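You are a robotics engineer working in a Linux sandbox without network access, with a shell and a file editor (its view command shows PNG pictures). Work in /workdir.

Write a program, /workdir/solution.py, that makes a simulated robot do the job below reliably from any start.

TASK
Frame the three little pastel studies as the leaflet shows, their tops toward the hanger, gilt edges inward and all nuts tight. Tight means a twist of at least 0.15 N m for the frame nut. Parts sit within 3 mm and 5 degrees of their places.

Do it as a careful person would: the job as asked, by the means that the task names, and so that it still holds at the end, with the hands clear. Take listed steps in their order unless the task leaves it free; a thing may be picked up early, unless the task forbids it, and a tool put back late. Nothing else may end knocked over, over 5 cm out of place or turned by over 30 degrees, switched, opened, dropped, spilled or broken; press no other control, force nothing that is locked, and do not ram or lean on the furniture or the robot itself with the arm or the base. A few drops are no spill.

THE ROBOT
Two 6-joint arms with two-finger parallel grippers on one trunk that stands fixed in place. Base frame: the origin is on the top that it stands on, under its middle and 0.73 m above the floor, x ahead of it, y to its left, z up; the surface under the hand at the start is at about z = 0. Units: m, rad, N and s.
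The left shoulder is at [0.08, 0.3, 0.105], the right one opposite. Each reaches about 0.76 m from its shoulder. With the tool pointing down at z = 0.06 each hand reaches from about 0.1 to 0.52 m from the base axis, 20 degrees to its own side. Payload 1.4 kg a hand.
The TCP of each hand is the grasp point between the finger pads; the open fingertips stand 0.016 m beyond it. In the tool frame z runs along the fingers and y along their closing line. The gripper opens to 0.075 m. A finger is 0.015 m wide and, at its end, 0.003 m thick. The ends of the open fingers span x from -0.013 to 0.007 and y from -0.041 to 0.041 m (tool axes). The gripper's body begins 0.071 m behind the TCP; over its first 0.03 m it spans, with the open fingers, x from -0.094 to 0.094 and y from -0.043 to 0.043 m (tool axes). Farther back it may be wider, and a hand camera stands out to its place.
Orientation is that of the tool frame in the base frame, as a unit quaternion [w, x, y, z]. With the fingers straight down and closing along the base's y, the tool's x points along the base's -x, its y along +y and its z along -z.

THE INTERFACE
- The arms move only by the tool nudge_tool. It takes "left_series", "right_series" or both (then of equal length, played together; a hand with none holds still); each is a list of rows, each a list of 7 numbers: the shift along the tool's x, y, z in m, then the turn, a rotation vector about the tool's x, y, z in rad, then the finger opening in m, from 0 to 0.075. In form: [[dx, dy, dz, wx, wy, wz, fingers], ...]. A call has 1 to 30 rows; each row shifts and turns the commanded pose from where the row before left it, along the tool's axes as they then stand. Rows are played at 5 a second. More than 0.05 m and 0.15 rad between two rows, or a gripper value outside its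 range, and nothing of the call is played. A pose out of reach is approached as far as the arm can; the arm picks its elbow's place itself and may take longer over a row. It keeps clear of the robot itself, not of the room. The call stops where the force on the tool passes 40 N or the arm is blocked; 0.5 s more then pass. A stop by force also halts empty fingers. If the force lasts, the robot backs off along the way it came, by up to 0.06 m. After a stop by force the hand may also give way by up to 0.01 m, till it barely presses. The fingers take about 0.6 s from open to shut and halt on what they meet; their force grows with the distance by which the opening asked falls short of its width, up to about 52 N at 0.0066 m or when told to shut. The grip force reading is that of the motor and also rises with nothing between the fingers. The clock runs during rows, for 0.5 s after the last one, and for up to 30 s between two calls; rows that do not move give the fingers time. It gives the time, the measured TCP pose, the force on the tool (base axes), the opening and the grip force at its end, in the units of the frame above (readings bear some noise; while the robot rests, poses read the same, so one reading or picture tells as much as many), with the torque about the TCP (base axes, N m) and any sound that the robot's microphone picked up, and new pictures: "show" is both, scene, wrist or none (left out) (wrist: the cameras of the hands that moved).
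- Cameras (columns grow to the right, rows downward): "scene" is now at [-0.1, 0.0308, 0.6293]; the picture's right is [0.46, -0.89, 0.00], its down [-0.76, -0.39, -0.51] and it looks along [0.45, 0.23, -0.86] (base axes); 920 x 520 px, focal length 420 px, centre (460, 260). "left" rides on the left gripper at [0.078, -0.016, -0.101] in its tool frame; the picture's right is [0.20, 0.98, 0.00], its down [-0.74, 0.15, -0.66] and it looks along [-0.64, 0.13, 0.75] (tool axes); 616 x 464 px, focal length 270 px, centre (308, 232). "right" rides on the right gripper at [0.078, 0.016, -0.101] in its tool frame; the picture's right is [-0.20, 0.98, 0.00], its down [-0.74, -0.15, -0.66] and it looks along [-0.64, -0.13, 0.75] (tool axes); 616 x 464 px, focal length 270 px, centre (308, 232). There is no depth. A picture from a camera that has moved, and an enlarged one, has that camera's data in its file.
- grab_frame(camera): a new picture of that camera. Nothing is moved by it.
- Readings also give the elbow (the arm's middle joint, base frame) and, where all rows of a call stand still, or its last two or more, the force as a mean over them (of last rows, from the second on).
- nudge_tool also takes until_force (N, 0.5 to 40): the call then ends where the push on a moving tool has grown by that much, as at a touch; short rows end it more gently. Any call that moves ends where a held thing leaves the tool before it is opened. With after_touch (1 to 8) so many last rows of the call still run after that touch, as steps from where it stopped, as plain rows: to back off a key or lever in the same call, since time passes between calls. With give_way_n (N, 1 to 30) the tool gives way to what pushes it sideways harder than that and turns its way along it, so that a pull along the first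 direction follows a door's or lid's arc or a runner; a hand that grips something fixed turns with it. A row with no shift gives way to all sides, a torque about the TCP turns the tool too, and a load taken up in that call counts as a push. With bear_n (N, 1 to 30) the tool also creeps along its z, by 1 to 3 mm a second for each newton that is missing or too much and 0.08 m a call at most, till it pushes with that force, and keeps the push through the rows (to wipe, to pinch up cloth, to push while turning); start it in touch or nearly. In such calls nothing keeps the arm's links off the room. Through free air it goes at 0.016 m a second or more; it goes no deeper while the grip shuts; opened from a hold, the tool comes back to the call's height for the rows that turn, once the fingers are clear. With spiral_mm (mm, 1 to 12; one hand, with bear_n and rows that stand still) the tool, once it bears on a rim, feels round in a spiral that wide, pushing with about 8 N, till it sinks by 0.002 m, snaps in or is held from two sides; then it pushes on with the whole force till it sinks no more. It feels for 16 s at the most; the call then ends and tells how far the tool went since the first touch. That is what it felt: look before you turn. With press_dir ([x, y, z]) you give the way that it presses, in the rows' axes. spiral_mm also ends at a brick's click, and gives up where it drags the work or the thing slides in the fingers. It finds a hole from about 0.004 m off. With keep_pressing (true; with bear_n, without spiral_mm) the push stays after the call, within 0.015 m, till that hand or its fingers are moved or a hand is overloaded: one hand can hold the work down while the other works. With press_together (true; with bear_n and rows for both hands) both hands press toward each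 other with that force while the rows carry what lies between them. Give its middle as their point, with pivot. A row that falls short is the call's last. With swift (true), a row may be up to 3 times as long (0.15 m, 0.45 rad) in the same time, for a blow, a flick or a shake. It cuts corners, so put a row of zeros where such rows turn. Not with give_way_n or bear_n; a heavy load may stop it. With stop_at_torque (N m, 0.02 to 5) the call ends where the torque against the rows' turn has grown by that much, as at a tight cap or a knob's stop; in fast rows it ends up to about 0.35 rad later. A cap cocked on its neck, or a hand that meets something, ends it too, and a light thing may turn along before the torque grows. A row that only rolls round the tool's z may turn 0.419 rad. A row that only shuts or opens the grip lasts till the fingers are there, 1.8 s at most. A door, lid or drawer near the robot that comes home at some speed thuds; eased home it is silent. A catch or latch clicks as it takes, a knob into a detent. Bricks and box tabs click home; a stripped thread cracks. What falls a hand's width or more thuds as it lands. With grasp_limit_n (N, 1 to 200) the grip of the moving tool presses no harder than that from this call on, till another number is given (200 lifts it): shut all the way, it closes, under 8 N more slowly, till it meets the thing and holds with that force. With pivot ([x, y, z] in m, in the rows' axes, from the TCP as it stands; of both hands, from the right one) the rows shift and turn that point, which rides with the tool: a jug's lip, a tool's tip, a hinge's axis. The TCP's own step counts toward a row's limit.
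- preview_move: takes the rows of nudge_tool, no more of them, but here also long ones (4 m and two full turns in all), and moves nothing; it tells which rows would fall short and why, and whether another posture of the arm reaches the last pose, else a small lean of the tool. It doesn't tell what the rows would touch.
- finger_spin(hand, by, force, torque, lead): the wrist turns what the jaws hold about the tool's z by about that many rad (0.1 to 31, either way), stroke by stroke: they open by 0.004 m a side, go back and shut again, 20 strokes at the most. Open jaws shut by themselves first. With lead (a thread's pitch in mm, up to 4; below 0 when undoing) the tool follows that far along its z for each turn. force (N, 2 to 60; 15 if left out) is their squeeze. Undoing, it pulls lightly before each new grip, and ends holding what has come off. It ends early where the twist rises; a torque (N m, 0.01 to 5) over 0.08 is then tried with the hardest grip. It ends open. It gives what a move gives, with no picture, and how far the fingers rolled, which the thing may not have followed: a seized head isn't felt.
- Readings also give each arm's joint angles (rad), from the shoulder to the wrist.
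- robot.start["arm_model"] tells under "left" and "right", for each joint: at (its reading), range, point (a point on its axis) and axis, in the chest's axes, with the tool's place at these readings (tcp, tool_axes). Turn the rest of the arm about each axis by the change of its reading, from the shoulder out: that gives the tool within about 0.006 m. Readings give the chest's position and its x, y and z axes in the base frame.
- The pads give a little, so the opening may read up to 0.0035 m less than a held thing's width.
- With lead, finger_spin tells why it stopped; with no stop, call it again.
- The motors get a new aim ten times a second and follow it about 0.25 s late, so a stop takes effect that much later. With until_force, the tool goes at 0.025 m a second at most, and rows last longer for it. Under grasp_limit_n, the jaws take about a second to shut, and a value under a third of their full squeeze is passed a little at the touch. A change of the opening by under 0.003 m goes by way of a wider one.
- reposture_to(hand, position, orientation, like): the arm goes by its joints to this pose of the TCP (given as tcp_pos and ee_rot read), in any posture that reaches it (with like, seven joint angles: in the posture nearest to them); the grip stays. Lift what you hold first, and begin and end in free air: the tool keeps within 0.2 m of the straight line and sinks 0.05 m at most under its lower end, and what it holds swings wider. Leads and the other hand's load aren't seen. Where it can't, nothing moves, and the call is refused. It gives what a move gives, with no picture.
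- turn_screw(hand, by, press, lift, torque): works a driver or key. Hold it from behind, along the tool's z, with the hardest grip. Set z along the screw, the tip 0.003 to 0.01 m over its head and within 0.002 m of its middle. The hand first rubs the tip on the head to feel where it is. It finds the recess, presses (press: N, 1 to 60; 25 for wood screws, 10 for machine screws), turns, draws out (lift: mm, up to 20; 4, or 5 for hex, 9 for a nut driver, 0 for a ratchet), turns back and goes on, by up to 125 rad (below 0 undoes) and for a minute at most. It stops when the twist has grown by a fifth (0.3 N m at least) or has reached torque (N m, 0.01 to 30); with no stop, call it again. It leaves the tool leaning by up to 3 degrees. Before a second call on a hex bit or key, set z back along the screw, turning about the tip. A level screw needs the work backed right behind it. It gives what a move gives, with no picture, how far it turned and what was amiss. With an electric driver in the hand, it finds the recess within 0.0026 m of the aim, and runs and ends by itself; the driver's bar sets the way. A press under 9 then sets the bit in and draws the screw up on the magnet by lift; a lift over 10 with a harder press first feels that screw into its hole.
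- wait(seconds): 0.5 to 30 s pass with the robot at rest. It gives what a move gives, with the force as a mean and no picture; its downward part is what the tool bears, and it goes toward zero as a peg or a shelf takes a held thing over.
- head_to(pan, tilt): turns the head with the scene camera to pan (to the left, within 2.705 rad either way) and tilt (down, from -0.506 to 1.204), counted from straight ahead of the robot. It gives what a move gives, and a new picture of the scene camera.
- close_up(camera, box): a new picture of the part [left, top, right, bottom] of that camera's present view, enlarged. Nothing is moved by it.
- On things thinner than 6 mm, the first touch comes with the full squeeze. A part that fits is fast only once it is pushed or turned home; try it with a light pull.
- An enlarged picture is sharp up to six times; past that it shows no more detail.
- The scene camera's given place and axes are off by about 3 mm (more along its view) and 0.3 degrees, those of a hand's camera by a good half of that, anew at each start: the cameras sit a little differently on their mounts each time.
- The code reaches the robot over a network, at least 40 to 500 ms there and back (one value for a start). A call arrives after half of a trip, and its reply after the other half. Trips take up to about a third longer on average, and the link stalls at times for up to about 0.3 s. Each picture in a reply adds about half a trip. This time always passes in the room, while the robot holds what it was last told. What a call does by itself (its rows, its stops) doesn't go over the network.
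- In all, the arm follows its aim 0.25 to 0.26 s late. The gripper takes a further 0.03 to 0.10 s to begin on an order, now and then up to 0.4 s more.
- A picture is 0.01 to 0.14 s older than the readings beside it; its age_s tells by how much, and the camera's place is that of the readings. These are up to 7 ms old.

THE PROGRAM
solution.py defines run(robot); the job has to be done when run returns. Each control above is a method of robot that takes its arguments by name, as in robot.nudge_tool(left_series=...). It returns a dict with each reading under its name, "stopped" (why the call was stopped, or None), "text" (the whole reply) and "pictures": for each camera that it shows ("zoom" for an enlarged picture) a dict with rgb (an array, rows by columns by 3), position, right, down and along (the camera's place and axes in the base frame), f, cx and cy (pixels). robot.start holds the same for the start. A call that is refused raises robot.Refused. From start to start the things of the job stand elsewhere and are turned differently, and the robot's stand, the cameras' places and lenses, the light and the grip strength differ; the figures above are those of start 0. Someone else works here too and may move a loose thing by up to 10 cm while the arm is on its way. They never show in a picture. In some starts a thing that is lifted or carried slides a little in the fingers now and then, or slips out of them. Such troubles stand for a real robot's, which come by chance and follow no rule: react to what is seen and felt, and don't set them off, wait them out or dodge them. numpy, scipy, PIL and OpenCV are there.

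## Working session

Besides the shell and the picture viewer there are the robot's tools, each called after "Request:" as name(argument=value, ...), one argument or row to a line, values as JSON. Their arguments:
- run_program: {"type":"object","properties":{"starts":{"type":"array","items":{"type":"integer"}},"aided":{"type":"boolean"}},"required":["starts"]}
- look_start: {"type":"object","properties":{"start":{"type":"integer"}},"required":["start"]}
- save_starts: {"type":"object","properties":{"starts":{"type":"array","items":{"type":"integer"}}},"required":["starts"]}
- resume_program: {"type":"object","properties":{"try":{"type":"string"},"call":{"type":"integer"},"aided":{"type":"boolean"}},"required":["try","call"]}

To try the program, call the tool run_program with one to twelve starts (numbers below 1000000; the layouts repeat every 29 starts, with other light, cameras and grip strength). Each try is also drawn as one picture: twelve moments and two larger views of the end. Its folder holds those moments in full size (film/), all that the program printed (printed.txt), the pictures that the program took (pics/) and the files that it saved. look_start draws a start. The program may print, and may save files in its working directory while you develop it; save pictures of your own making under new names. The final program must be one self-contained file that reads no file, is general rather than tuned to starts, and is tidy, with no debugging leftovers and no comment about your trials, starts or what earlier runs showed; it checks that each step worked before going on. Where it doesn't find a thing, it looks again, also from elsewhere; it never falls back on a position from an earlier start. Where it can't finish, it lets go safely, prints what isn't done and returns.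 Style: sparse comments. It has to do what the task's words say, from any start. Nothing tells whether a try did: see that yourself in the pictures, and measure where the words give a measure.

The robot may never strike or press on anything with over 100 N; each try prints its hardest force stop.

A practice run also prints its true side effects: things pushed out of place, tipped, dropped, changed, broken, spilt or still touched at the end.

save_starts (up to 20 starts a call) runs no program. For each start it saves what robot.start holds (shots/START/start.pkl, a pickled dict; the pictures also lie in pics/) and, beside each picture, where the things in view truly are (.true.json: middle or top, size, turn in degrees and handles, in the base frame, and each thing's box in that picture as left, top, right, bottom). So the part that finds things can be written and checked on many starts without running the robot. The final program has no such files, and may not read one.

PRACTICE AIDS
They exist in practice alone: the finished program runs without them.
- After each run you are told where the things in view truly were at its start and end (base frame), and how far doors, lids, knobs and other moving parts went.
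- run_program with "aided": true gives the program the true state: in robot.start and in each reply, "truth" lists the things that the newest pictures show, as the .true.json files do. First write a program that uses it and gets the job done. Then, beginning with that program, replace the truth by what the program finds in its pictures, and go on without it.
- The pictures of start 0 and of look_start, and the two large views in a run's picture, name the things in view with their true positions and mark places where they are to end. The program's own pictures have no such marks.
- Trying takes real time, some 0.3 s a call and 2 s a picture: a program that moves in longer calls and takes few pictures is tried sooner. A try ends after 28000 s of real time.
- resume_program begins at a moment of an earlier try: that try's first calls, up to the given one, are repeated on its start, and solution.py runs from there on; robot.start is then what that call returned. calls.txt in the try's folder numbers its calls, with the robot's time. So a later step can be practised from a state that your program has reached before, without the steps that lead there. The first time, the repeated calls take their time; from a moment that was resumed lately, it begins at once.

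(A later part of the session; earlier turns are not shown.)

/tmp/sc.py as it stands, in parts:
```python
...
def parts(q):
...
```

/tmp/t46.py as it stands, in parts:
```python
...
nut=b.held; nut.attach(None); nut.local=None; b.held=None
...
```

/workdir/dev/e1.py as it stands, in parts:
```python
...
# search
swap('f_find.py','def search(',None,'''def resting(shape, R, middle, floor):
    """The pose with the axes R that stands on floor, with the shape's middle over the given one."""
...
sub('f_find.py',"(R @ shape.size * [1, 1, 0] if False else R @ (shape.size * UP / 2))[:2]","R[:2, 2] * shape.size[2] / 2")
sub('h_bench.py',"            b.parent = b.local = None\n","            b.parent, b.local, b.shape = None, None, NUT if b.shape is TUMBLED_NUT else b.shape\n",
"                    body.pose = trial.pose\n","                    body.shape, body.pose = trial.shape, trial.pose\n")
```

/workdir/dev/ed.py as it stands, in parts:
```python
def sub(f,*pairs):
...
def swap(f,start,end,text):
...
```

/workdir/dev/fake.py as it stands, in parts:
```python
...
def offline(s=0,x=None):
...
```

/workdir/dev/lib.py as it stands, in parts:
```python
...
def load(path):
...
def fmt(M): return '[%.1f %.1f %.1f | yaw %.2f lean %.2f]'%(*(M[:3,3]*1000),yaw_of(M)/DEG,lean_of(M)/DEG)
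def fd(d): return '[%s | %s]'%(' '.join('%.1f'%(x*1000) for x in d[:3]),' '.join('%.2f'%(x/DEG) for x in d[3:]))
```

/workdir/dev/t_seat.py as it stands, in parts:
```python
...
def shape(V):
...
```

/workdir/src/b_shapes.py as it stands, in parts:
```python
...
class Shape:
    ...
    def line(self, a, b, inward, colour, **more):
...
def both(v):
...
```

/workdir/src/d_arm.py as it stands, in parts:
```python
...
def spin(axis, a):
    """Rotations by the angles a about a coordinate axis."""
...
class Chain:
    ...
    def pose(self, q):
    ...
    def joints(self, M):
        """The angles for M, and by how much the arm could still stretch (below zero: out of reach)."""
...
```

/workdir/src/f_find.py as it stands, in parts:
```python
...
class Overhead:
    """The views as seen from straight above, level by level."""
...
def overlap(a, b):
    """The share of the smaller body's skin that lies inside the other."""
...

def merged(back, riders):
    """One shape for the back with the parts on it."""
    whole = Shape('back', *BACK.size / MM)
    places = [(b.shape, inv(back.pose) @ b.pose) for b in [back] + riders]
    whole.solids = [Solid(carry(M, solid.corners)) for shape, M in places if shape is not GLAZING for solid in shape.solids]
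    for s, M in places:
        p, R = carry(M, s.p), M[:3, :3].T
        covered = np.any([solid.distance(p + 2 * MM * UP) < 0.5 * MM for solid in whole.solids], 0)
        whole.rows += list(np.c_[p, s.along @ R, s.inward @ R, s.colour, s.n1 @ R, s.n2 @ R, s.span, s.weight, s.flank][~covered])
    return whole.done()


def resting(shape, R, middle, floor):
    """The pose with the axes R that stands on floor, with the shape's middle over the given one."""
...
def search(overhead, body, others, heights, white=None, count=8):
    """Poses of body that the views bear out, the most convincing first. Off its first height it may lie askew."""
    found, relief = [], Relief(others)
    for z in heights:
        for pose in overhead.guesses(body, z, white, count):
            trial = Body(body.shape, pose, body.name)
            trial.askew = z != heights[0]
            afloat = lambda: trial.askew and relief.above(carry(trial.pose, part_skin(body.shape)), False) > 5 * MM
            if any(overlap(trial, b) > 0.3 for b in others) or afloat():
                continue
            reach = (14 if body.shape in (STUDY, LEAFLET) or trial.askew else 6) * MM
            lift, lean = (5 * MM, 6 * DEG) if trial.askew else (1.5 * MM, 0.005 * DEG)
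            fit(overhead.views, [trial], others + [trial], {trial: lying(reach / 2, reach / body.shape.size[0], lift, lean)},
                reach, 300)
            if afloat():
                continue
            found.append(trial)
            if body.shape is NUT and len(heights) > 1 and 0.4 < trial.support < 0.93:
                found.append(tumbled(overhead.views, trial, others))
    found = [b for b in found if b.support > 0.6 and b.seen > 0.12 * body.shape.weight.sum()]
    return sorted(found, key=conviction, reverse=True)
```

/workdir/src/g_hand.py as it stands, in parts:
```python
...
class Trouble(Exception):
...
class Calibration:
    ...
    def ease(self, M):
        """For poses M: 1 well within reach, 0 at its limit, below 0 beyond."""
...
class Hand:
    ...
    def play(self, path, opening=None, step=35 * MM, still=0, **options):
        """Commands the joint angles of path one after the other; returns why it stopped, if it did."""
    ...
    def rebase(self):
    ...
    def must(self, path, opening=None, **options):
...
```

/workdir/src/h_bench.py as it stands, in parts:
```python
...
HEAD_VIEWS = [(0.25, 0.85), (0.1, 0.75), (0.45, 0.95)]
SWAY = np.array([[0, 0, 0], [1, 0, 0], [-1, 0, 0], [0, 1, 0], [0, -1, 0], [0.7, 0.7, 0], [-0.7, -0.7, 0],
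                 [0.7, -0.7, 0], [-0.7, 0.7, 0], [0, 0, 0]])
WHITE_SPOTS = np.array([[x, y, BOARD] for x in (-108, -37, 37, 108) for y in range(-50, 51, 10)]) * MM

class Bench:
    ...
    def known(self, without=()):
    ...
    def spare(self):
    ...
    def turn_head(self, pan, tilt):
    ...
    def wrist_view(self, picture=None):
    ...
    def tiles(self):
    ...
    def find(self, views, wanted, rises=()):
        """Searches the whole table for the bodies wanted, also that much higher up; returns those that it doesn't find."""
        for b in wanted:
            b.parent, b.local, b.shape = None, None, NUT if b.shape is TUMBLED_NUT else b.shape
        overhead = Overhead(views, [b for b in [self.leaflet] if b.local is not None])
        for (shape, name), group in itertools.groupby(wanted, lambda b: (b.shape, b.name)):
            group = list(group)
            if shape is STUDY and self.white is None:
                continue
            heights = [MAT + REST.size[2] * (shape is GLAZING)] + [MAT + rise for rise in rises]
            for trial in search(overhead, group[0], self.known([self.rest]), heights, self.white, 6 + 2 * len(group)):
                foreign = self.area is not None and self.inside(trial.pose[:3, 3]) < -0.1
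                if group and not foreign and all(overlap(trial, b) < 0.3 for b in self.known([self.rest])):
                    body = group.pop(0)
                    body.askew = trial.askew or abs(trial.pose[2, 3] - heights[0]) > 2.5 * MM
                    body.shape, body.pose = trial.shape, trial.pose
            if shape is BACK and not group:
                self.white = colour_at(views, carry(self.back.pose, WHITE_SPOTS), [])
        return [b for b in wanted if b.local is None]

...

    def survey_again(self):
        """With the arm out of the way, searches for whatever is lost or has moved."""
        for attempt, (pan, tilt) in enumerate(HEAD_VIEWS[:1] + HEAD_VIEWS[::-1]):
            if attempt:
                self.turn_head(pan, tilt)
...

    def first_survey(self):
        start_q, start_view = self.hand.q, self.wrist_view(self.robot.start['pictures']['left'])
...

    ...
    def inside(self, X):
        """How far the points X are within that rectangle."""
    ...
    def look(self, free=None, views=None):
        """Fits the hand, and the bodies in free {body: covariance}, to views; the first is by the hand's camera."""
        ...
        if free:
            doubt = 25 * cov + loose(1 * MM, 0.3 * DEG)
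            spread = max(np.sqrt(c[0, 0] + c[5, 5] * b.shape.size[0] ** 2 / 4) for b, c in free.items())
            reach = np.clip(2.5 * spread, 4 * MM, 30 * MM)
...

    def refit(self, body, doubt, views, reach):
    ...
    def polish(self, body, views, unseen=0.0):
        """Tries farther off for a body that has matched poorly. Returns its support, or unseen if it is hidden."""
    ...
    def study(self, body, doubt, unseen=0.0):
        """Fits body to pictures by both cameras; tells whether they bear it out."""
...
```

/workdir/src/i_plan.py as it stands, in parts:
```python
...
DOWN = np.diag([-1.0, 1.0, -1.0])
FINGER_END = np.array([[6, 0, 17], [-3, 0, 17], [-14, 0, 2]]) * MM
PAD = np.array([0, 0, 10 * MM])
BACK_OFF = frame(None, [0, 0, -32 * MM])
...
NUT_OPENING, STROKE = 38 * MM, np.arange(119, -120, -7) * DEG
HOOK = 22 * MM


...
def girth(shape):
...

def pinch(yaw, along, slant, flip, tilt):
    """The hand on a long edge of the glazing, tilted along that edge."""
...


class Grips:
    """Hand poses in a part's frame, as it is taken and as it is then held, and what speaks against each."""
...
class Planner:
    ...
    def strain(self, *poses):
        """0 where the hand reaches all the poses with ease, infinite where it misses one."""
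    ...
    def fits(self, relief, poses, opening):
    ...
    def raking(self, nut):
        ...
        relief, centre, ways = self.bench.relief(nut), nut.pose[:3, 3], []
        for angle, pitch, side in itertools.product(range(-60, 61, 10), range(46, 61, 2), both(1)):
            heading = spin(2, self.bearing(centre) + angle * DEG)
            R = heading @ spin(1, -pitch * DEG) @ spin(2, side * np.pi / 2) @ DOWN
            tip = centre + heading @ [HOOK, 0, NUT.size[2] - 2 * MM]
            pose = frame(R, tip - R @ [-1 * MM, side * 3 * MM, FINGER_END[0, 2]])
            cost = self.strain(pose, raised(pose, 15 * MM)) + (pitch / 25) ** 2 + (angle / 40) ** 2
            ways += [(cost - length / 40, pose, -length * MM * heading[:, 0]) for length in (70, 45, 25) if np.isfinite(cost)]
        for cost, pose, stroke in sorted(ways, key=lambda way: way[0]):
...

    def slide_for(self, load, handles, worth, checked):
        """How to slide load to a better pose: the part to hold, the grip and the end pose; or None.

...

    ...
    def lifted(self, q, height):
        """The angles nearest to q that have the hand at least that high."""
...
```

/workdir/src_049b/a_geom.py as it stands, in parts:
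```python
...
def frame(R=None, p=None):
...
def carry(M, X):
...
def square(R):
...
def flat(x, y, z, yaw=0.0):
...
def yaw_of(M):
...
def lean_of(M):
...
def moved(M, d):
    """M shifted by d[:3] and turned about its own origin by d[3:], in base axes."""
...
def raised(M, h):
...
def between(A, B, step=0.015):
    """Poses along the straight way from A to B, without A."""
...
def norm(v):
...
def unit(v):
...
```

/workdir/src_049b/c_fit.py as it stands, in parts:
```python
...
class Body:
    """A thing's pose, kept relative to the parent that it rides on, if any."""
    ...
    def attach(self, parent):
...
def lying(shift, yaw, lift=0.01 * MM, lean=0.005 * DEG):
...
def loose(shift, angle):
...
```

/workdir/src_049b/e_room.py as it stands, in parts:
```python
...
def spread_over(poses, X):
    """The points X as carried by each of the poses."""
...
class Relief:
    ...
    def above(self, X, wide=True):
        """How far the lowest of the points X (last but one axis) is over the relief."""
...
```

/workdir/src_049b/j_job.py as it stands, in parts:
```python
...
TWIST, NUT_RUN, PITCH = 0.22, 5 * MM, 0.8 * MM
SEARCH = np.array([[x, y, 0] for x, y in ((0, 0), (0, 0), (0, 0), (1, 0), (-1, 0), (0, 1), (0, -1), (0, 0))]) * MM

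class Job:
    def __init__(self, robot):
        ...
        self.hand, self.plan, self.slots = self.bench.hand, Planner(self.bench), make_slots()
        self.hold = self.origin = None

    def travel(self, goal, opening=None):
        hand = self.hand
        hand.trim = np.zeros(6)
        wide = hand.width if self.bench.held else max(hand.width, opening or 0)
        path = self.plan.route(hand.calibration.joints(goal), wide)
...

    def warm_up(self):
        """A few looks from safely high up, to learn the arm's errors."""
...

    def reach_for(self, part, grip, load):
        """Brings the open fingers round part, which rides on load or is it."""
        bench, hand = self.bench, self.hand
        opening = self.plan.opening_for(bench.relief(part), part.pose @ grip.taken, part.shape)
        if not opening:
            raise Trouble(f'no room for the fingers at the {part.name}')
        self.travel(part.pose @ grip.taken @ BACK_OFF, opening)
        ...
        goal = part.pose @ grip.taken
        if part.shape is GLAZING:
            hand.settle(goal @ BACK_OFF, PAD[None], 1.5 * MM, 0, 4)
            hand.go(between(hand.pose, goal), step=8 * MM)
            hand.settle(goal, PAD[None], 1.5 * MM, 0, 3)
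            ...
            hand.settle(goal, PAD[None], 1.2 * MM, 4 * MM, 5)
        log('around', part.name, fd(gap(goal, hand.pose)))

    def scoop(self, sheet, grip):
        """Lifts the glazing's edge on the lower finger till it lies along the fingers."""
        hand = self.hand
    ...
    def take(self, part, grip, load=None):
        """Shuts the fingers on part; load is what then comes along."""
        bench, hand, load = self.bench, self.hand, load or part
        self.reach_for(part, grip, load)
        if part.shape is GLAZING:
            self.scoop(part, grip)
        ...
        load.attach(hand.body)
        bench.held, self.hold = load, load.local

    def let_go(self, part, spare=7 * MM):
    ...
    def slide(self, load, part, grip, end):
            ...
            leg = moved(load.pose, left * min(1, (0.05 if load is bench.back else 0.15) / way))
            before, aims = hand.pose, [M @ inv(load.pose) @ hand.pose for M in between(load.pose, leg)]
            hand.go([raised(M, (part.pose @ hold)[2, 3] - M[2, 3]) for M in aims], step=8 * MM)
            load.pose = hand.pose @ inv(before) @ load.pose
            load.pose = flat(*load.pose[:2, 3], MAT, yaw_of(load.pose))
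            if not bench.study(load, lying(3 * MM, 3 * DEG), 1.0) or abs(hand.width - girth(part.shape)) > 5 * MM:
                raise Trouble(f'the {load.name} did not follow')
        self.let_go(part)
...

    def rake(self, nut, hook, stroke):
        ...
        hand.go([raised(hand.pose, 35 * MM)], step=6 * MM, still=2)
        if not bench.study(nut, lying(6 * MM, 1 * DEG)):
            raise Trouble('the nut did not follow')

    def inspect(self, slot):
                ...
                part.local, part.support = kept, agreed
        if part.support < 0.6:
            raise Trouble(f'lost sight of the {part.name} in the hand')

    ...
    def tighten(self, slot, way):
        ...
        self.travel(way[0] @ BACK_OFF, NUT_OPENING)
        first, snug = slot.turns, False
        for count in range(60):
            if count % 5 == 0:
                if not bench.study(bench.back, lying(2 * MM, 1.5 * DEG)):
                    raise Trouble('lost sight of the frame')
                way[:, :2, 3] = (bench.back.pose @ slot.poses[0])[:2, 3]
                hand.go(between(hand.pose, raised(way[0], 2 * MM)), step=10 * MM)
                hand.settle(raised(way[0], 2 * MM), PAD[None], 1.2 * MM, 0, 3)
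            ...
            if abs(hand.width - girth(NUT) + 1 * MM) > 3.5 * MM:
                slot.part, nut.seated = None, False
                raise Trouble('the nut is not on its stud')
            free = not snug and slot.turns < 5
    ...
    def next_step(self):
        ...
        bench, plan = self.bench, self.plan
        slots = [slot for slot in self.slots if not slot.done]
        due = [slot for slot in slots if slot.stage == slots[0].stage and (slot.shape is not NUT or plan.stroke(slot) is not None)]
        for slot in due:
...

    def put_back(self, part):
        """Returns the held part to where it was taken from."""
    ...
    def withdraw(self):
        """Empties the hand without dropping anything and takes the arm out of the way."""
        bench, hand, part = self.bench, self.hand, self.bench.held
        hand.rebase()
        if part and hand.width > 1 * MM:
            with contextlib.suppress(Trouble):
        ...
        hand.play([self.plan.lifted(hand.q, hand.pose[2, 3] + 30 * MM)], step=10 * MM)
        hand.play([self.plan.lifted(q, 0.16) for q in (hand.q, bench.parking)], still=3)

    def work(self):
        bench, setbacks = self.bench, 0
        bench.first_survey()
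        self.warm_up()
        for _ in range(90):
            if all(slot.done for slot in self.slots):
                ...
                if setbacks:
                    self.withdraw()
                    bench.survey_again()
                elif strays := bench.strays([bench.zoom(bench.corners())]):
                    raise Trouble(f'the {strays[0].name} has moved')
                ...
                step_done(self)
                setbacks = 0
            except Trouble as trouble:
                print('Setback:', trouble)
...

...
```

```bash
cd /workdir; sed -n 72,175p src/i_plan.py; cat dev/lib.py dev/dbg.py dev/ed.py; cat /tmp/t46.py; cat dev/off.py; cat dev/allplans.sh
```

```text
    edge = np.array([along, GLAZING.size[1] / 2, GLAZING.size[2] / 2])
    z, y = np.array([np.sin(slant), -np.cos(slant), 0]), UP * flip
    level = frame(np.c_[np.cross(y, z), y, z], edge + (BITE - FINGER_END[0, 2]) * z)
    return flat(0, 0, 0, yaw) @ swung(level, [tilt, 0, 0], edge + BITE / 2 * z)


class Grips:
    """Hand poses in a part's frame, as it is taken and as it is then held, and what speaks against each."""

    def __init__(self, taken, held, costs):
        self.taken, self.held, self.costs = np.array(taken), np.array(held), np.array(costs)

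    def __getitem__(self, some):
        return Grips(self.taken[some], self.held[some], self.costs[some])

    def best(self, count):
        return self[np.argsort(self.costs)[:count]]


@functools.lru_cache(None)
def grips(shape, dragging=False):
    if shape is GLAZING:
        options = np.array(list(itertools.product((0, 180), range(-60, 61, 30), range(-40, 41, 10), both(1), range(15, 36, 5))))
        poses = [[pinch(yaw * DEG, along * MM, slant * DEG, flip, t * DEG) for t in (tilt, 0)]
                 for yaw, along, slant, flip, tilt in options]
        return Grips(*zip(*poses), np.square(options / [1, 40, 50, 1, 30])[:, [1, 2, 4]].sum(1))
    if shape is STUDY:
        options = [(yaw, 0, pitch, roll) for yaw in (90, 270) for pitch in (-10, 0, 10) for roll in range(-12, 13, 3)]
    elif shape is NUT:
        pitches = range(-35, 36, 5) if dragging else range(-15, 16, 5)
        options = [(yaw, -pitch / 10, pitch, 0) for yaw in range(0, 360, 15) for pitch in pitches]
    else:
        reach = shape.size[0] / MM / 2 - (37 if shape is LONG_MOULDING else 10)
        reach = reach if dragging else min(reach, 40)
        options = [(yaw, along, pitch, 0) for yaw in (0, 180) for along in np.linspace(-reach, reach, 11 if dragging else 7)
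                   for pitch in range(-45, 46, 5)]
    poses = np.array([straddle(shape, yaw * DEG, along * MM, pitch * DEG, roll * DEG) for yaw, along, pitch, roll in options])
    costs = [(along / (150 if dragging else 40)) ** 2 + (pitch / 25) ** 2 + abs(roll) / 8 for _, along, pitch, roll in options]
    X = spread_over(poses, skin([PALM, LENS, STRUT], 8 * MM))
    return Grips(poses, poses, costs)[np.min([solid.distance(X) for solid in shape.solids], 0).min(1) > 5 * MM]


def awkward(part, options):
    """Whether part, with these grips open to it, had better be dragged elsewhere before it is taken up."""
    return part.shape is not GLAZING and options.costs.min(initial=np.inf) > 2.5


def releases(slot):
    """The poses on the back in which a part may be let go, and what speaks against each."""
    if slot.shape is STUDY:
        angles = np.array([s * a for a in range(4, 33, 4) for s in both(1)])
        corners = [np.array([-np.sign(a), 1, 0]) * STUDY.size / 2 for a in angles]
        tips = [swung(np.eye(4), [-2.5 * DEG, -a * DEG, 0], corner) for a, corner in zip(angles, corners)]
        return slot.poses[0] @ tips, (np.abs(angles) - 4) / 20
    return slot.poses, np.zeros(len(slot.poses))


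def tipped(held, angle, reach):
    """The glazing in its own frame, with the side of the hand at held lifted about a line that far beyond its middle."""
    side = np.sign(held[1, 3])
    return swung(np.eye(4), [side * angle, 0, 0], np.array([0, -side * reach, 0]))


def leaning(shape, held):
    """How a part goes on the studs: the glazing with its far edge first."""
    return tipped(held, SHEET_TILT, shape.holes[:, 1].max()) if shape is GLAZING else np.eye(4)


class Planner:
    def __init__(self, bench):
        self.bench, self.hand = bench, bench.hand
        self.rng, self.whim = np.random.default_rng(1), 0.01

    def bearing(self, X):
        """The direction in which the arm's foot sees the points X."""
        away = X - self.hand.chain.foot
        return np.arctan2(away[..., 1], away[..., 0])

    def homeward(self, part):
        """A shift that brings a far part nearer to the arm's foot."""
        away = (part.pose[:3, 3] - self.hand.chain.foot) * [1, 1, 0]
        return -unit(away) * np.clip(norm(away) - 0.5, 0, 0.1)

    def strain(self, *poses):
        """0 where the hand reaches all the poses with ease, infinite where it misses one."""
        ease = np.min([self.hand.calibration.ease(M) for M in poses], 0)
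        return np.where(ease > 0, 2 * (1 - ease) ** 2, np.inf)

    def fits(self, relief, poses, opening):
        tips, rest = relief.hand(poses, opening)
        return (tips > -0.5 * MM) & (rest > 3 * MM)

    def opening_for(self, relief, pose, shape):
        """The widest sensible opening with which the hand gets to pose, or None."""
        for spare in (18 * MM, 12 * MM, 7 * MM):
            opening = SHEET_OPENING if shape is GLAZING else min(girth(shape) + spare, 75 * MM)
            if self.fits(relief, np.array([pose, pose @ BACK_OFF]), opening).all():
                return opening

    def takeable(self, part, dragging=False, without=None):
        """The grips that the arm reaches and has room for."""
        options = grips(part.shape, dragging)
        picks = part.pose @ options.taken
        options = Grips(options.taken, options.held, options.costs + self.strain(picks, picks @ BACK_OFF))
import glob, json, pickle, time
for _f in sorted(glob.glob('/workdir/src/[a-z]_*.py')):
    exec(compile(open(_f).read(),_f,'exec'))
from PIL import Image
np.set_printoptions(precision=4,suppress=True,linewidth=200)
def save(a,n='/tmp/m.png'): Image.fromarray(np.clip(a,0,255).astype(np.uint8)).save(n)
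def load(path):
    p=json.load(open(path.replace('.png','')+'.json')); p={k:(np.array(v) if isinstance(v,list) else v) for k,v in p.items()}
    p['rgb']=np.array(Image.open(path.replace('.png','')+'.png').convert('RGB')); return p
def draw(view,fitted,bodies,k=1,gamma=0.8):
    im=cv2.resize((255*(view.rgb/255.)**gamma).astype(np.uint8),None,fx=k,fy=k,interpolation=cv2.INTER_CUBIC)
    for b in fitted:
        e=edge_evidence(view,b,bodies,2*MM)
        if not e: continue
        uv=view.project(e['X']); ok=((e['strength']*np.exp(-0.5*(e['at']/1.3)**2)).max(1))>0.2
        for (u,v),o in zip(uv,ok): cv2.circle(im,(int(((u+.5)*k-.5)*16),int(((v+.5)*k-.5)*16)),14,(0,255,0) if o else (255,0,0),-1,cv2.LINE_AA,4)
    return im
SH={'frame back':BACK,'long spacer':LONG_SPACER,'short spacer':SHORT_SPACER,'long moulding':LONG_MOULDING,'short moulding':SHORT_MOULDING,'glazing sheet':GLAZING,'frame nut':NUT}
def truth_bodies(things):
    out=[]
    for t in things:
        s=SH.get(t['name'],STUDY if 'study' in t['name'] else None)
        if s is None: continue
        yaw=t['yaw']*DEG+(np.pi if s in (BACK,STUDY) else 0)
        M=flat(t['centre'][0],t['centre'][1],t['foot_top_z'][0],yaw)
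        if s is BACK: M=M@frame(None,[0,0.0115,0])
        out.append(Body(s,M,t['name']))
    return out
def qpose(r,h='left'):
    q=r[h+'_ee_rot']; return frame(Rotation.from_quat([q[1],q[2],q[3],q[0]]).as_matrix(),r[h+'_tcp_pos'])
def fmt(M): return '[%.1f %.1f %.1f | yaw %.2f lean %.2f]'%(*(M[:3,3]*1000),yaw_of(M)/DEG,lean_of(M)/DEG)
def fd(d): return '[%s | %s]'%(' '.join('%.1f'%(x*1000) for x in d[:3]),' '.join('%.2f'%(x/DEG) for x in d[3:]))
"""dev hooks: logging, overlays, checkpoints"""
import lib
from lib import *
import os, copyreg
LOG=open('log.txt','w')
def log(*a): print(*a,file=LOG,flush=True)
lib.log=log
class Spy:
    def __init__(s,robot): s.r=robot; s.start=robot.start; s.Refused=robot.Refused; s.n=0; s.truth=robot.start.get('truth'); s.last=None; s.pics=0
    def __getattr__(s,name):
        def call(**kw):
            r=getattr(s.r,name)(**kw); s.n+=1; s.last=r; s.pics+=len(r.get('pictures') or {})
            if r.get('truth'): s.truth=r['truth']
            extra=[l for l in r['text'].split('\n') if l.strip() and not l.startswith(('left_','right_','clock','chest','head','left joints','right joints'))]
            if name not in('grab_frame','close_up') and (r['stopped'] or extra): log('   #%d'%s.n,name,'stopped=',r['stopped'],' / '.join(extra)[:400])
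            return r
        return call
SPY=[None]; T0=time.time()
_fit=lib.fit
def fit2(views,fitted,bodies,priors,reach,tries=0):
    before={b:b.local.copy() for b in priors}
    cov=_fit(views,fitted,bodies,priors,reach,tries)
    if sys._getframe(1).f_code.co_name=='search': return cov
    n=SPY[0].n
    log(' fit#%d %s reach %.0f'%(n,sys._getframe(1).f_code.co_name,reach*1e3),' '.join('%s:%.2f/%d'%(b.name[:1]+b.name.split()[-1][:3],b.support,b.seen) for b in fitted if b.seen>8))
    if len(priors)<6:
        for k,b in enumerate(priors):
            log('     ',b.name,'moved',fd(gap(b.pose@inv(b.local)@before[b],b.pose)),'sd',fd(np.sqrt(np.diag(cov))[6*k:6*k+6]),fmt(b.pose))
    poor=agreement(fitted)[0]<0.72 or any(b.support<0.8 for b in priors if b in fitted and b.shape is not BACK)
    for k,v in enumerate(views if poor else []):
        Image.fromarray(draw(v,fitted,bodies,1.5 if v.rgb.shape[1]<700 else 1)).save('f%03d_%d.jpg'%(n,k),quality=88)
    return cov
import sys
lib.fit=fit2
SHAPES={s.name:s for s in (TUMBLED_NUT,BACK,STUDY,GLAZING,NUT,LEAFLET,REST,LONG_SPACER,SHORT_SPACER,LONG_MOULDING,SHORT_MOULDING)}
class P(pickle.Pickler):
    def persistent_id(s,o):
        if isinstance(o,Shape): return o.name
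        if isinstance(o,Spy): return 'robot'
def checkpoint(job,tag):
    P(open('ck_%03d.pkl'%SPY[0].n,'wb')).dump(job); log('CHECKPOINT',SPY[0].n,tag,'t=%.0f'%(SPY[0].last or {}).get('clock',0),'pics',SPY[0].pics,'cpu %.0f wall %.0f'%(time.process_time(),time.time()-T0))
def restore(path,robot):
    class U(pickle.Unpickler):
        def persistent_load(s,i): return robot if i=='robot' else SHAPES[i]
    robot.n=int(path.split('ck_')[1][:-4])
    return U(open(path,'rb')).load()
def begin(robot):
    SPY[0]=Spy(robot); return SPY[0]
def truth(*names):
    log('  truth',[(t['name'][-12:],t['centre'],t['yaw'],t['tilt']) for t in SPY[0].truth or [] if any(n in t['name'] for n in names)])
lib.truth=truth
MOVES=open('moves.txt','w')
_play=Hand.play
def play2(self,path,opening=None,**kw):
    a0,q0=self.aim,self.q
    r=_play(self,path,opening,**kw)
    prev=path[-2] if len(path)>1 else a0
    print(json.dumps(dict(n=SPY[0].n,a0=list(a0),q0=list(q0),prev=list(prev),a=list(self.aim),q=list(self.q),f=list(self.force),t=list(self.torque),w=self.width,step=kw.get('step',0.035),by=sys._getframe(2).f_code.co_name+'/'+sys._getframe(3).f_code.co_name)),file=MOVES,flush=True)
    return r
Hand.play=play2
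import traceback
def steps(job,n,until=None):
    for k in range(n):
        open_=[s for s in job.slots if not s.done]
        if not open_ or until is not None and open_[0].stage>until: break
        try: job.next_step()
        except Trouble as t:
            log('TROUBLE',t); log(traceback.format_exc()[-600:]); checkpoint(job,'trouble'); return
        checkpoint(job,'step')
def measure(job,tag):
    b=job.bench; h=b.hand; cal=h.calibration
    pic=b.robot.grab_frame(camera='left')['pictures']['left']; v=b.wrist_view(pic)
    q0=h.chain.joints(camera_pose(pic)@inv(h.lens))[0]
    h.body.pose=cal.pose(q0); J=cal.slopes(q0)[:,:6]; D=loose(2*MM,0.5*DEG)+J@np.diag(np.array([.5,2,2,3,1,1])*DEG)**2@J.T
    ps=[p for p in b.parts if not p.rides(h.body)]
    fit([v],ps,b.known(),{h.body:D},35*MM,6000)
    q=cal.solve(h.pose)[0]
    sup=sum(p.support*p.seen for p in ps)/sum(p.seen for p in ps)
    log('M',tag,'q',(q0/DEG).round(1),'true-read',((q-q0)/DEG).round(2),fd(gap(cal.pose(q0),h.pose)),'sup %.2f'%sup,'F',h.force,h.torque); h.body.pose=cal.pose(h.q)
def resume(robot,*paths):
    q=np.array(robot.start['left_joint angles'])[JOINTS]
    for p in paths:
        job=restore('/workdir/runs/%s/ck_%03d.pkl'%p,robot)
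        if norm(job.hand.q-q)<0.012: log("resumed",p); upgrade(job); return job
    raise Exception('no checkpoint')
def mm(v): return (np.asarray(v)*1000).round(1).tolist()
lib.mm=mm

def upgrade(job):
    c=job.hand.calibration
    if not hasattr(c,"shunned"): c.shunned=[]
    b=job.bench
    if not hasattr(b,'parking'):
        b.parking=np.r_[-1.0,0.447,1.33,1.382,1.566,0.009]; job.plan.whim=0.01; job.origin=None
        for p in b.known(): p.askew=False; p.seated=any(s.part is p for s in job.slots)
        old=job.slots; job.slots=make_slots()
        for s,o in zip(job.slots,old): s.part=o.part
        b.area=(about_z(-2*DEG)[:2,:2],np.array([0.15,-0.09]),np.array([0.88,0.345]))
    for s in job.slots: s.turns=getattr(s,'turns',0.0)
def step_done(job): checkpoint(job,'step')
def setback(job,t): log('TROUBLE',t); log(traceback.format_exc()[-700:]); checkpoint(job,'trouble')
lib.step_done,lib.setback=step_done,setback
def sub(f,*pairs):
    f='/workdir/src/'+f; s=open(f).read()
    for a,b in zip(pairs[::2],pairs[1::2]):
        assert s.count(a)==1,(f,a,s.count(a))
        s=s.replace(a,b)
    open(f,'w').write(s)
def swap(f,start,end,text):
    f='/workdir/src/'+f; s=open(f).read(); a=s.index(start); b=s.index(end,a+1) if end else len(s)
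    open(f,'w').write(s[:a]+text+s[b:])
import sys; sys.path.insert(0,'/workdir/dev')
from off import *
j=restore('/workdir/runs/049_start46/ck_634.pkl'); b=j.bench; z=zooms('049_start46')
views=[View(load(z[k]),b.head) for k in (637,638,639)]
nut=b.held; nut.attach(None); nut.local=None; b.held=None
t=time.process_time()
ov=Overhead(views,[b.leaflet])
for tr in search(ov,nut,b.known([b.rest]),MAT+np.array([0,10,20,33,47])*MM,b.white,8): print(tr.shape.name,fmt(tr.pose),'%.2f %d %.2f'%(tr.support,tr.seen,conviction(tr)))
print(time.process_time()-t)
print(b.find(views,[nut],np.array([10,20,33,47])*MM),nut.shape.name,fmt(nut.pose))
ims=[]
for v in views[:2]:
    c=(v.project(nut.pose[:3,3])*8).astype(int); im=np.pad(draw(v,[nut],b.known(),8),((200,200),(200,200),(0,0)))
    ims.append(im[c[1]:c[1]+400,c[0]:c[0]+400])
save(np.hstack(ims))
from lib import *
import lib
lib.log=print
SHAPES={s.name:s for s in (TUMBLED_NUT,BACK,STUDY,GLAZING,NUT,LEAFLET,REST,LONG_SPACER,SHORT_SPACER,LONG_MOULDING,SHORT_MOULDING)}
def restore(path):
    class U(pickle.Unpickler):
        def persistent_load(s,i): return None if i=='robot' else SHAPES[i]
    job=U(open(path,'rb')).load(); c=job.hand.calibration
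    if not hasattr(c,"shunned"): c.shunned=[]
    return job
def zooms(run):
    run='/workdir/runs/'+run
    idx=[int(l.split()[0]) for l in open(run+'/calls.txt') if 'close_up' in l]
    return dict(zip(idx,sorted(glob.glob(run+'/pics/*_zoom.png'),key=lambda f:int(f.split('/')[-1].split('_')[0]))))
#!/bin/bash
export OMP_NUM_THREADS=1 OPENBLAS_NUM_THREADS=1; cd /workdir/dev
seq 0 28 | xargs -P2 -I{} sh -c "python3 t_plan.py {} '$1' $2 > /tmp/plans/{}.txt 2>&1"
for s in $(seq 0 28); do echo -n "$s:$(grep -h 'STUCK\|DONE\|Error' /tmp/plans/$s.txt)/sh$(grep -c 'PLAN shift' /tmp/plans/$s.txt)/$(tail -1 /tmp/plans/$s.txt | cut -c7-) ; "; done
```

```bash
nproc; free -g; cat /workdir/solution.py; ls /workdir/runs | tail -20; tail -3 /tmp/mon.txt; df -h /workdir | tail -1
```

```text
2
               total        used        free      shared  buff/cache   available
Mem:               3           0           3           0           0           3
Swap:              0           0           0
import sys; sys.path.insert(0,'/workdir/dev')
from dbg import *
import lib
def run(robot): lib.run(begin(robot))
045_start6
046_start0
046_start14
046_start17
046_start20
046_start27
046_start5
047_start0
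047_start6
048_start0
048_start17
048_start6
049_start10
049_start12
049_start29
049_start4
049_start46
049_start49
049_start56
049_start8
23:47:10 used 359 avail 3625 load 0.00 n 1 maxrss 19
23:47:40 used 372 avail 3612 load 0.24 n 1 maxrss 19
23:48:10 used 368 avail 3615 load 0.14 n 1 maxrss 19
/dev/vda        252G  8.7G   73G  11% /
```

```bash
cd /workdir/dev; cat > e2.py <<'EOF'
from ed import *
# ghosts
sub('f_find.py',
'''def merged(back, riders):''',
'''def middle_of(body):
    return carry(body.pose, body.shape.size[2] / 2 * UP)


def clashes(trial, others, views):
    """Whether trial lies inside another body, or merely is the image of its like on the same sight line."""
    eye = views[0].pose[:3, 3]
    sight = unit(middle_of(trial) - eye)
    return any(overlap(trial, b) > 0.3 or b.name == trial.name and norm(np.cross(sight, middle_of(b) - eye)) < 9 * MM
               for b in others)


def merged(back, riders):''',
'if any(overlap(trial, b) > 0.3 for b in others) or afloat():','if clashes(trial, others, overhead.views) or afloat():',
'''found = [b for b in found if b.support > 0.6 and b.seen > 0.12 * body.shape.weight.sum()]''',
'''found = [b for b in found if b.support > (0.78 if b.shape is TUMBLED_NUT else 0.6) and b.seen > 0.12 * body.shape.weight.sum()]''')
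sub('h_bench.py',
'if group and not foreign and all(overlap(trial, b) < 0.3 for b in self.known([self.rest])):',
'if group and not foreign and not clashes(trial, self.known([self.rest]), views):',
'''WHITE_SPOTS =''','''RISES = np.array([10, 20, 33, 47]) * MM
WHITE_SPOTS =''',
'''            doubt = 25 * cov + loose(1 * MM, 0.3 * DEG)
''','''            doubt = np.linalg.inv(np.linalg.inv(25 * cov + loose(1 * MM, 0.3 * DEG)) + np.linalg.inv(doubt))
''')
swap('h_bench.py','    def survey_again(self):','    def first_survey(self):','''    def recover(self, views, lost):
        """Finds and measures the parts lost, which may lie on other things; returns those still missing."""
        missing = self.find(views, lost, RISES)
        for b in lost:
            if b.local is not None and not b.askew:
                b.local[2, 3] = MAT + REST.size[2] * (b.shape is GLAZING)
                self.refit(b, lying(3 * MM, 1 * DEG), views, 5 * MM)
                self.polish(b, views)
        return missing

    def question(self, part):
        """Searches afresh for a part that may lie otherwise than is thought."""
        kept = part.shape, part.parent, part.local
        if self.recover(self.tiles(), [part]):
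            part.shape, part.parent, part.local = kept

    def survey_again(self):
        """With the arm out of the way, searches for whatever is lost or has moved; returns what stays missing."""
        for attempt, (pan, tilt) in enumerate(HEAD_VIEWS[:1] + HEAD_VIEWS[::-1]):
            if attempt:
                self.turn_head(pan, tilt)
            views = self.tiles()
            if attempt:
                fit(views, self.known([self.leaflet]), self.known(), {self.head: loose(4 * MM, 0.35 * DEG)}, 12 * MM, 1000)
            strays = self.strays(views)
            if self.back in strays:
                whole = Body(merged(self.back, [b for b in self.parts if b.seated]), None)
                found = search(Overhead(views, [self.leaflet]), whole, [self.leaflet], [MAT])
                self.back.pose = flat(*found[0].pose[:2, 3], MAT, yaw_of(found[0].pose)) if found else self.back.pose
                strays = self.strays(views)
            missing = self.recover(views, [b for b in self.spare() if b in strays or b.local is None])
            if not missing and self.back not in strays:
                break
        if self.back in strays:
            raise Trouble('the frame is not found')
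        return missing

''')
sub('i_plan.py',
'''HOOK = 22 * MM
''','''RIM_MIDDLE, NUT_LEANS = 9 * MM * UP, np.array([0, 57, 90, 180]) * DEG
''',
'''def pinch(yaw, along''','''def astride(pose, yaw, pitch):
    """The hand across the rim of a nut that lies anyhow."""
    R = spin(2, yaw) @ spin(1, pitch) @ DOWN
    p = carry(pose, RIM_MIDDLE) - R @ [1.5 * MM, 0, 12 * MM]
    p[2] = max(p[2], carry(pose, NUT.corners)[:, 2].min() + 2.5 * MM - (FINGER_END @ R.T)[:, 2].min())
    return frame(R, p)


def pinch(yaw, along''',
'self.rng, self.whim = np.random.default_rng(1), 0.01','self.rng, self.whim, self.tried = np.random.default_rng(1), 0.01, []',
'''        options = Grips(options.taken, options.held, options.costs + self.strain(picks, picks @ BACK_OFF))
''','''        stale = sum(np.exp(-np.square(picks - M).sum((1, 2)) / 0.2 - (norm((picks - M)[:, :3, 3]) / 0.015) ** 2) for M in self.tried)
        options = Grips(options.taken, options.held, options.costs + self.strain(picks, picks @ BACK_OFF) + stale)
''',
'''        for angle, pitch, side in itertools.product(range(-60, 61, 10), range(46, 61, 2), both(1)):''',
'''        for angle, pitch, side, beyond in itertools.product(range(-60, 61, 10), range(46, 67, 4), both(1), (22, 14, 6)):''',
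'''[HOOK, 0, NUT.size[2] - 2 * MM]''','''[beyond * MM, 0, NUT.size[2] - 2 * MM]''',
'''(pitch / 25) ** 2 + (angle / 40) ** 2
''','''(pitch / 25) ** 2 + (angle / 40) ** 2 - beyond / 2
''',
'''    def slide_for(self, load''','''    def righting(self, nut):
        """How to turn a tumbled nut toward upright about the closing line: the grip and how it is to lie; or None."""
        relief, opening, pitches = self.bench.relief(nut), girth(NUT) + 12 * MM, np.arange(-45, 41, 5) * DEG
        cost_of = lambda M: np.where(self.fits(relief, M, opening), self.strain(M, M @ BACK_OFF), np.inf)
        heading, step = np.arctan2(nut.pose[1, 2], nut.pose[0, 2]), 15 if lean_of(nut.pose) > 150 * DEG else 180
        ways = []
        for yaw, pitch in itertools.product(heading + np.arange(0, 360, step) * DEG, pitches):
            pick = astride(nut.pose, yaw, pitch)
            cost = cost_of(pick)
            for last in pitches if np.isfinite(cost) else ():
                R = spin(1, last - pitch) @ spin(2, -yaw) @ nut.pose[:3, :3]
                off = np.abs(NUT_LEANS - lean_of(R))
                if off.min() < 17 * DEG:
                    ways.append((4 * off.argmin() + 8 * off.min() + cost + pitch ** 2 + last ** 2, inv(nut.pose) @ pick, R))
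        swing = np.array([astride(np.eye(4), 0, pitch) for pitch in pitches[[0, -2]]])
        spots = np.array([flat(*self.hand.chain.foot[:2] + [x, y], MAT, yaw)
                          for x, y, yaw in self.rng.uniform([0.1, -0.35, 0], [0.5, 0.05, 2 * np.pi], (1500, 3))])
        spots = spots[(self.bench.inside(spots[:, :3, 3]) > 0.03) & (relief.above(spread_over(spots, 0.04 * SWAY)) > -1 * MM)]
        strains = self.strain(spots[:, None] @ swing).sum(1)
        spots = spots[np.argsort(strains)[:60]]
        spots = spots[np.argsort(cost_of(spots[:, None] @ raised(swing, 3 * MM)).sum(1), kind='stable')[:10]]
        for _, grip, R in sorted(ways, key=lambda way: way[0])[:200]:
            for end in spots @ resting(NUT, R, np.zeros(3), 0):
                if np.isfinite(cost_of(end @ grip)):
                    return Grips(grip, grip, 0), end

    def slide_for(self, load''')
sub('j_job.py',
'''SEARCH = np''','''OUTLOOKS = [(-14, 0.3, 0, 0), (-14, 0.27, -80, 0), (-14, 0.45, 0, 25), (-14, 0.35, 80, 0),
            (-14, 0.56, 0, 25), (-28, 0.52, -25, 20), (-35, 0.42, -35, 0), (-50, 0.28, -50, 0), (-14, 0.45, -90, 0)]
SEARCH = np''',
'self.hold = self.origin = None','self.hold = self.origin = self.subject = None')
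swap('j_job.py','    def warm_up(self):','    def reach_for(','''    def outlook(self, bearing, reach, yaw, pitch):
        """Takes the hand to a spot safely high up and learns the arm's errors from what its camera shows there."""
        hand = self.hand
        spot = hand.chain.foot * [1, 1, 0] + spin(2, bearing * DEG) @ [reach, 0, 0.125]
        hand.must([hand.calibration.joints(frame(spin(2, yaw * DEG) @ spin(1, -pitch * DEG) @ DOWN, spot))], still=3)
        view = self.bench.wrist_view()
        self.bench.look(views=[view])
        return view

    def regroup(self, doubted=None):
        """Takes the arm away and surveys the table; what the head doesn't see is sought with the hand's camera."""
        bench = self.bench
        self.withdraw()
        if doubted in bench.spare() and doubted.local is not None:
            bench.question(doubted)
        missing = bench.survey_again()
        for outlook in OUTLOOKS[::-1]:
            missing = missing and bench.recover([self.outlook(*outlook)], missing)
        if missing:
            raise Trouble('not found: ' + ', '.join(b.name for b in missing))

''')
sub('j_job.py',
'''        log('around', part.name, fd(gap(goal, hand.pose)))
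''','''        log('around', part.name, fd(gap(goal, hand.pose)))
        if part.shape is not GLAZING and (carry(hand.pose, PAD) - carry(goal, PAD))[2] > 4.5 * MM:
            raise Trouble(f'the fingers do not get down round the {part.name}')
''',
'''        self.reach_for(part, grip, load)
''','''        self.subject = part
        self.plan.tried.append(part.pose @ grip.taken)
        self.reach_for(part, grip, load)
''',
'''        if part.shape is GLAZING:
            part.pose = hand.pose @ inv(grip.held)
        elif part is load:''','''        bench.held = load
        if part.shape is GLAZING:
            part.pose = hand.pose @ inv(grip.held)
        elif part is load:''',
'''        bench.held, self.hold = load, load.local
''','''        self.hold = load.local
''',
'''            before, aims = hand.pose, [M @ inv(load.pose) @ hand.pose for M in between(load.pose, leg)]
            hand.go([raised(M, (part.pose @ hold)[2, 3] - M[2, 3]) for M in aims], step=8 * MM)
''','''            before, grasp = hand.pose, moved(part.pose @ hold, gap(part.pose @ hold, hand.pose) * [1, 1, 0, 0, 0, 1])
            hand.go(between(load.pose, leg) @ inv(load.pose) @ grasp, step=8 * MM)
''',
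'''            if not bench.study(load, lying(3 * MM, 3 * DEG), 1.0) or abs(hand.width - girth(part.shape)) > 5 * MM:
''','''            seen = load.shape is NUT or bench.study(load, lying(3 * MM, 3 * DEG), 1.0)
            if not seen or abs(hand.width - girth(part.shape)) > 5 * MM:
''',
'''        bench, hand = self.bench, self.hand
        self.travel(raised(hook, 20 * MM), 0)
        offset = hook[:3, 3] - nut.pose[:3, 3]
''','''        bench, hand, self.subject = self.bench, self.hand, nut
        self.travel(raised(hook, 20 * MM), 0)
        start, offset = nut.pose[:3, 3], hook[:3, 3] - nut.pose[:3, 3]
''',
'''        if not bench.study(nut, lying(6 * MM, 1 * DEG)):
            raise Trouble('the nut did not follow')
''','''        self.regroup(nut)
        if (nut.pose[:3, 3] - start) @ unit(stroke) < 5 * MM:
            raise Trouble('the nut did not follow')

    def set_upright(self, nut):
        """Lays a tumbled nut down again, turned by up to a quarter."""
        way = self.plan.righting(nut)
        if not way:
            raise Trouble('no way to set the nut upright')
        log('PLAN right', fmt(nut.pose), fmt(nut.pose @ way[0].taken), fmt(way[1]), fmt(way[1] @ way[0].taken))
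        self.take(nut, way[0])
        self.origin = way[1]
        self.put_back(nut)
        nut.local = None
        self.regroup()
''',
'''        if part.support < 0.6:
            raise Trouble(f'lost sight of the {part.name} in the hand')''',
'''        if part.support < (0.45 if part.shape is NUT else 0.6):
            raise Trouble(f'lost sight of the {part.name} in the hand')''',
'''        first, snug = slot.turns, False
        for count in range(60):
            if count % 5 == 0:
                if not bench.study(bench.back, lying(2 * MM, 1.5 * DEG)):
                    raise Trouble('lost sight of the frame')
                way[:, :2, 3] = (bench.back.pose @ slot.poses[0])[:2, 3]
''','''        first, snug, drift = slot.turns, False, 0.0
        for count in range(60):
            if count % 3 == 0 or drift > 3.5 * MM:
                if not bench.study(bench.back, lying(2 * MM, 1.5 * DEG)):
                    raise Trouble('lost sight of the frame')
                stud = (bench.back.pose @ slot.poses[0])[:2, 3]
                drift, way[:, :2, 3] = norm(stud - way[0, :2, 3]), stud
''',
'''                slot.part, nut.seated = None, False
                raise Trouble('the nut is not on its stud')''',
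'''                if not slot.turns:
                    slot.part, nut.seated, self.subject = None, False, nut
                raise Trouble('missed the nut on its stud')''',
'''        slots = [slot for slot in self.slots if not slot.done]
        due =''','''        for nut in bench.spare():
            if nut.shape is TUMBLED_NUT:
                return self.set_upright(nut)
        slots = [slot for slot in self.slots if not slot.done]
        due =''',
'''        hand.rebase()
        if part and''','''        hand.trim = np.zeros(6)
        if part and''',
'''        hand.play([self.plan.lifted(q, 0.16) for q in (hand.q, bench.parking)], still=3)
''','''        hand.play([self.plan.lifted(q, 0.16) for q in (hand.q, bench.parking)], still=3)
        log('parked', (hand.q - hand.aim) / DEG)
        if np.abs(hand.q - hand.aim).max() > 2.5 * DEG:
            hand.rebase()
''',
'''        self.warm_up()
''','''        for outlook in OUTLOOKS[:4]:
            self.outlook(*outlook)
''',
'''                    self.withdraw()
                    bench.survey_again()
''','''                    self.regroup(self.subject if setbacks > 1 else None)
''',
'''                setbacks = 0
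            except''','''                setbacks, self.plan.tried = 0, []
            except''')
EOF
python3 e2.py && cd /workdir && python3 /tmp/t46.py 2>&1 | tail -12; cat dev/fake.py dev/t_plan.py
```

```text
tumbled nut [318.7 353.6 22.0 | yaw 137.84 lean 180.00] 0.95 71 0.66
nut [315.9 351.2 8.6 | yaw -0.74 lean 0.00] 0.77 52 0.59
9.338862542
[] tumbled nut [318.7 353.6 22.0 | yaw 137.84 lean 180.00]
"""offline: planning from a saved start"""
from lib import *
import lib
lib.log=print
def offline(s=0,x=None):
    class R: start=pickle.load(open(f'/workdir/shots/{s}/start.pkl','rb'))
    job=Job(R); b=job.bench
    t=json.load(open(f'/workdir/shots/{s}/pics/000_scene.true.json'))['things']; B=truth_bodies(t)
    back=B[0].pose
    B.append(Body(NUT,back@flat(-0.235,0.162,0)))
    for p in b.parts:
        o=next(o for o in B if o.shape is p.shape and (p.shape is not STUDY or p.name in o.name)); B.remove(o); p.pose=o.pose
    b.leaflet.pose=back@flat(-0.056,-0.157,0); b.rest.pose=raised(b.parts[12].pose,-0.026)
    b.mark_area()
    if x is not None: b.hand.calibration.x[:len(x)]=x
    return job
from fake import *
import sys, resource
job=offline(int(sys.argv[1]), eval(sys.argv[2]) if len(sys.argv)>2 else None); b=job.bench; plan=job.plan
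if len(sys.argv)>3: plan.rng=np.random.default_rng(int(sys.argv[3]))
lib.mm=lambda v:(np.asarray(v)*1000).round(1).tolist()
def place(slot,part,grip,pl):
    part.pose=b.back.pose@min(slot.poses,key=lambda M:norm(gap(M,pl))); part.attach(b.back); slot.part=part; part.seated=True
def slide(load,part,grip,end): load.pose=end
def rake(nut,poke,stroke): nut.pose=moved(nut.pose,stroke)
def tighten(slot,way): slot.tight=True
job.place,job.slide,job.rake,job.tighten=place,slide,rake,tighten
def top(name):
    im=np.full((560,900,3),60,np.uint8); P=lambda X:np.c_[X[:,0]*1000,(0.42-X[:,1])*1000].astype(np.int32)
    for p in sorted(b.known(),key=lambda p:p.pose[2,3]):
        c={BACK:(200,200,200),NUT:(255,200,0),GLAZING:(100,200,255),STUDY:(0,200,0),LEAFLET:(200,100,100)}.get(p.shape,(255,255,255) if 'spacer' in p.name else (150,90,0))
        cv2.polylines(im,[cv2.convexHull(P(carry(p.pose,p.shape.corners)))],True,c,2)
    f=P(b.hand.chain.foot[None])[0]
    for r in (40,480,600): cv2.circle(im,tuple(int(v) for v in f),r,(255,0,255),1)
    ax,lo,hi=b.area; cv2.polylines(im,[P(np.array([[lo[0],lo[1]],[lo[0],hi[1]],[hi[0],hi[1]],[hi[0],lo[1]]])@ax.T)],True,(0,255,255),1)
    save(im,name)
t00=time.time(); fails=0; nf=0
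for it in range(70):
    if all(s.done for s in job.slots): print('DONE',it,'fails',nf); break
    t0=time.time()
    try: job.next_step(); fails=0
    except Trouble as t:
        fails+=1; nf+=1; print('fail',t)
        if nf==1: top('/tmp/plans/%s.png'%sys.argv[1])
        if fails>6: print('STUCK',t); break
    plan.whim=0.01+0.3*fails
    if time.time()-t0>2: print('   %.1fs'%(time.time()-t0))
print('total %.0fs, %d MB'%(time.time()-t00,resource.getrusage(resource.RUSAGE_SELF).ru_maxrss/1024))
```

```bash
cd /workdir/dev; cat > /tmp/tr.py <<'EOF'
import sys; sys.path.insert(0,'/workdir/dev')
from fake import *
rng=np.random.default_rng(0)
for s in (0,7,13,21):
    job=offline(s); b=job.bench; h=b.hand
    r=b.relief()
    out=[]
    for be,re,ya,pi in OUTLOOKS:
        M=frame(spin(2,ya*DEG)@spin(1,-pi*DEG)@DOWN,h.chain.foot*[1,1,0]+spin(2,be*DEG)@[re,0,0.125])
        out.append('%.1f/%d'%(h.calibration.ease(M),min(r.hand(M,0.075))*1000))
    print(s,out)
    for slot in job.slots[:-4]:
        p=next(p for p in b.spare() if p.name==slot.name); p.pose=b.back.pose@slot.poses[0]; p.attach(b.back); p.seated=True
    nut=b.parts[-1]
    for k in range(6):
        while True:
            X=np.r_[rng.uniform([0.15,-0.05],[0.62,0.36]),0]
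            if b.relief(nut).above(X+0.015*SWAY+[0,0,MAT])>-1e-3: break
        lean=[180,90,57][k%3]; nut.shape=TUMBLED_NUT; nut.pose=resting(NUT,spin(2,rng.uniform(0,6.3))@spin(1,lean*DEG),X,MAT)
        msg='r=%.2f %d'%(norm(X[:2]-h.chain.foot[:2]),lean); t=time.time()
        for it in range(5):
            w=job.plan.righting(nut)
            if not w: msg+=' NONE'; break
            l=lean_of(w[1]); L=NUT_LEANS[np.abs(NUT_LEANS-l).argmin()]; msg+=' -> %.0f (r=%.2f)'%(l/DEG,norm(w[1][:2,3]-h.chain.foot[:2]))
            if L==0: break
            nut.pose=resting(NUT,spin(2,np.arctan2(w[1][1,2],w[1][0,2]))@spin(1,L),carry(w[1],7*MM*UP),MAT)
        print('   ',msg,'%.1fs'%(time.time()-t))
EOF
python3 /tmp/tr.py
```

```text
0 ['0.7/88', '0.8/57', '1.0/89', '0.6/90', '-1.4/89', '-0.7/88', '-1.4/79', '0.7/80', '-1.2/90']
    r=0.36 180 -> 95 (r=0.27) -> 5 (r=0.22) 0.5s
    r=0.53 90 NONE 0.1s
    r=0.51 57 -> 57 (r=0.27) -> 2 (r=0.29) 0.1s
    r=0.17 180 -> 100 (r=0.23) -> 5 (r=0.24) 0.4s
    r=0.56 90 NONE 0.1s
    r=0.28 57 -> 12 (r=0.21) 0.1s
7 ['0.7/91', '0.8/73', '1.0/89', '0.6/90', '-1.4/85', '-0.7/88', '-1.4/89', '0.7/80', '-1.3/90']
    r=0.22 180 -> 95 (r=0.27) -> 5 (r=0.22) 0.4s
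    r=0.48 90 NONE 0.1s
    r=0.30 57 -> 2 (r=0.27) 0.1s
    r=0.22 180 -> 95 (r=0.24) -> 10 (r=0.23) 0.5s
    r=0.17 90 -> 60 (r=0.24) -> 2 (r=0.20) 0.2s
    r=0.49 57 NONE 0.1s
13 ['0.7/84', '0.8/84', '1.0/89', '0.6/90', '-1.4/89', '-0.7/88', '-1.4/79', '0.7/84', '-1.3/90']
    r=0.39 180 -> 95 (r=0.27) -> 10 (r=0.28) 0.4s
    r=0.31 90 -> 90 (r=0.22) -> 10 (r=0.25) 0.1s
    r=0.34 57 -> 2 (r=0.24) 0.1s
    r=0.43 180 -> 95 (r=0.23) -> 5 (r=0.24) 0.4s
    r=0.10 90 NONE 0.1s
    r=0.55 57 -> 57 (r=0.31) -> 2 (r=0.24) 0.1s
21 ['0.7/88', '0.8/61', '1.0/89', '0.6/90', '-1.4/75', '-0.7/88', '-1.4/88', '0.7/80', '-1.3/90']
    r=0.41 180 NONE 0.3s
    r=0.12 90 -> 5 (r=0.22) 0.1s
    r=0.31 57 -> 57 (r=0.22) -> 2 (r=0.27) 0.1s
    r=0.20 180 -> 95 (r=0.20) -> 5 (r=0.23) 0.4s
    r=0.28 90 -> 5 (r=0.24) 0.1s
    r=0.35 57 -> 7 (r=0.20) 0.1s
```

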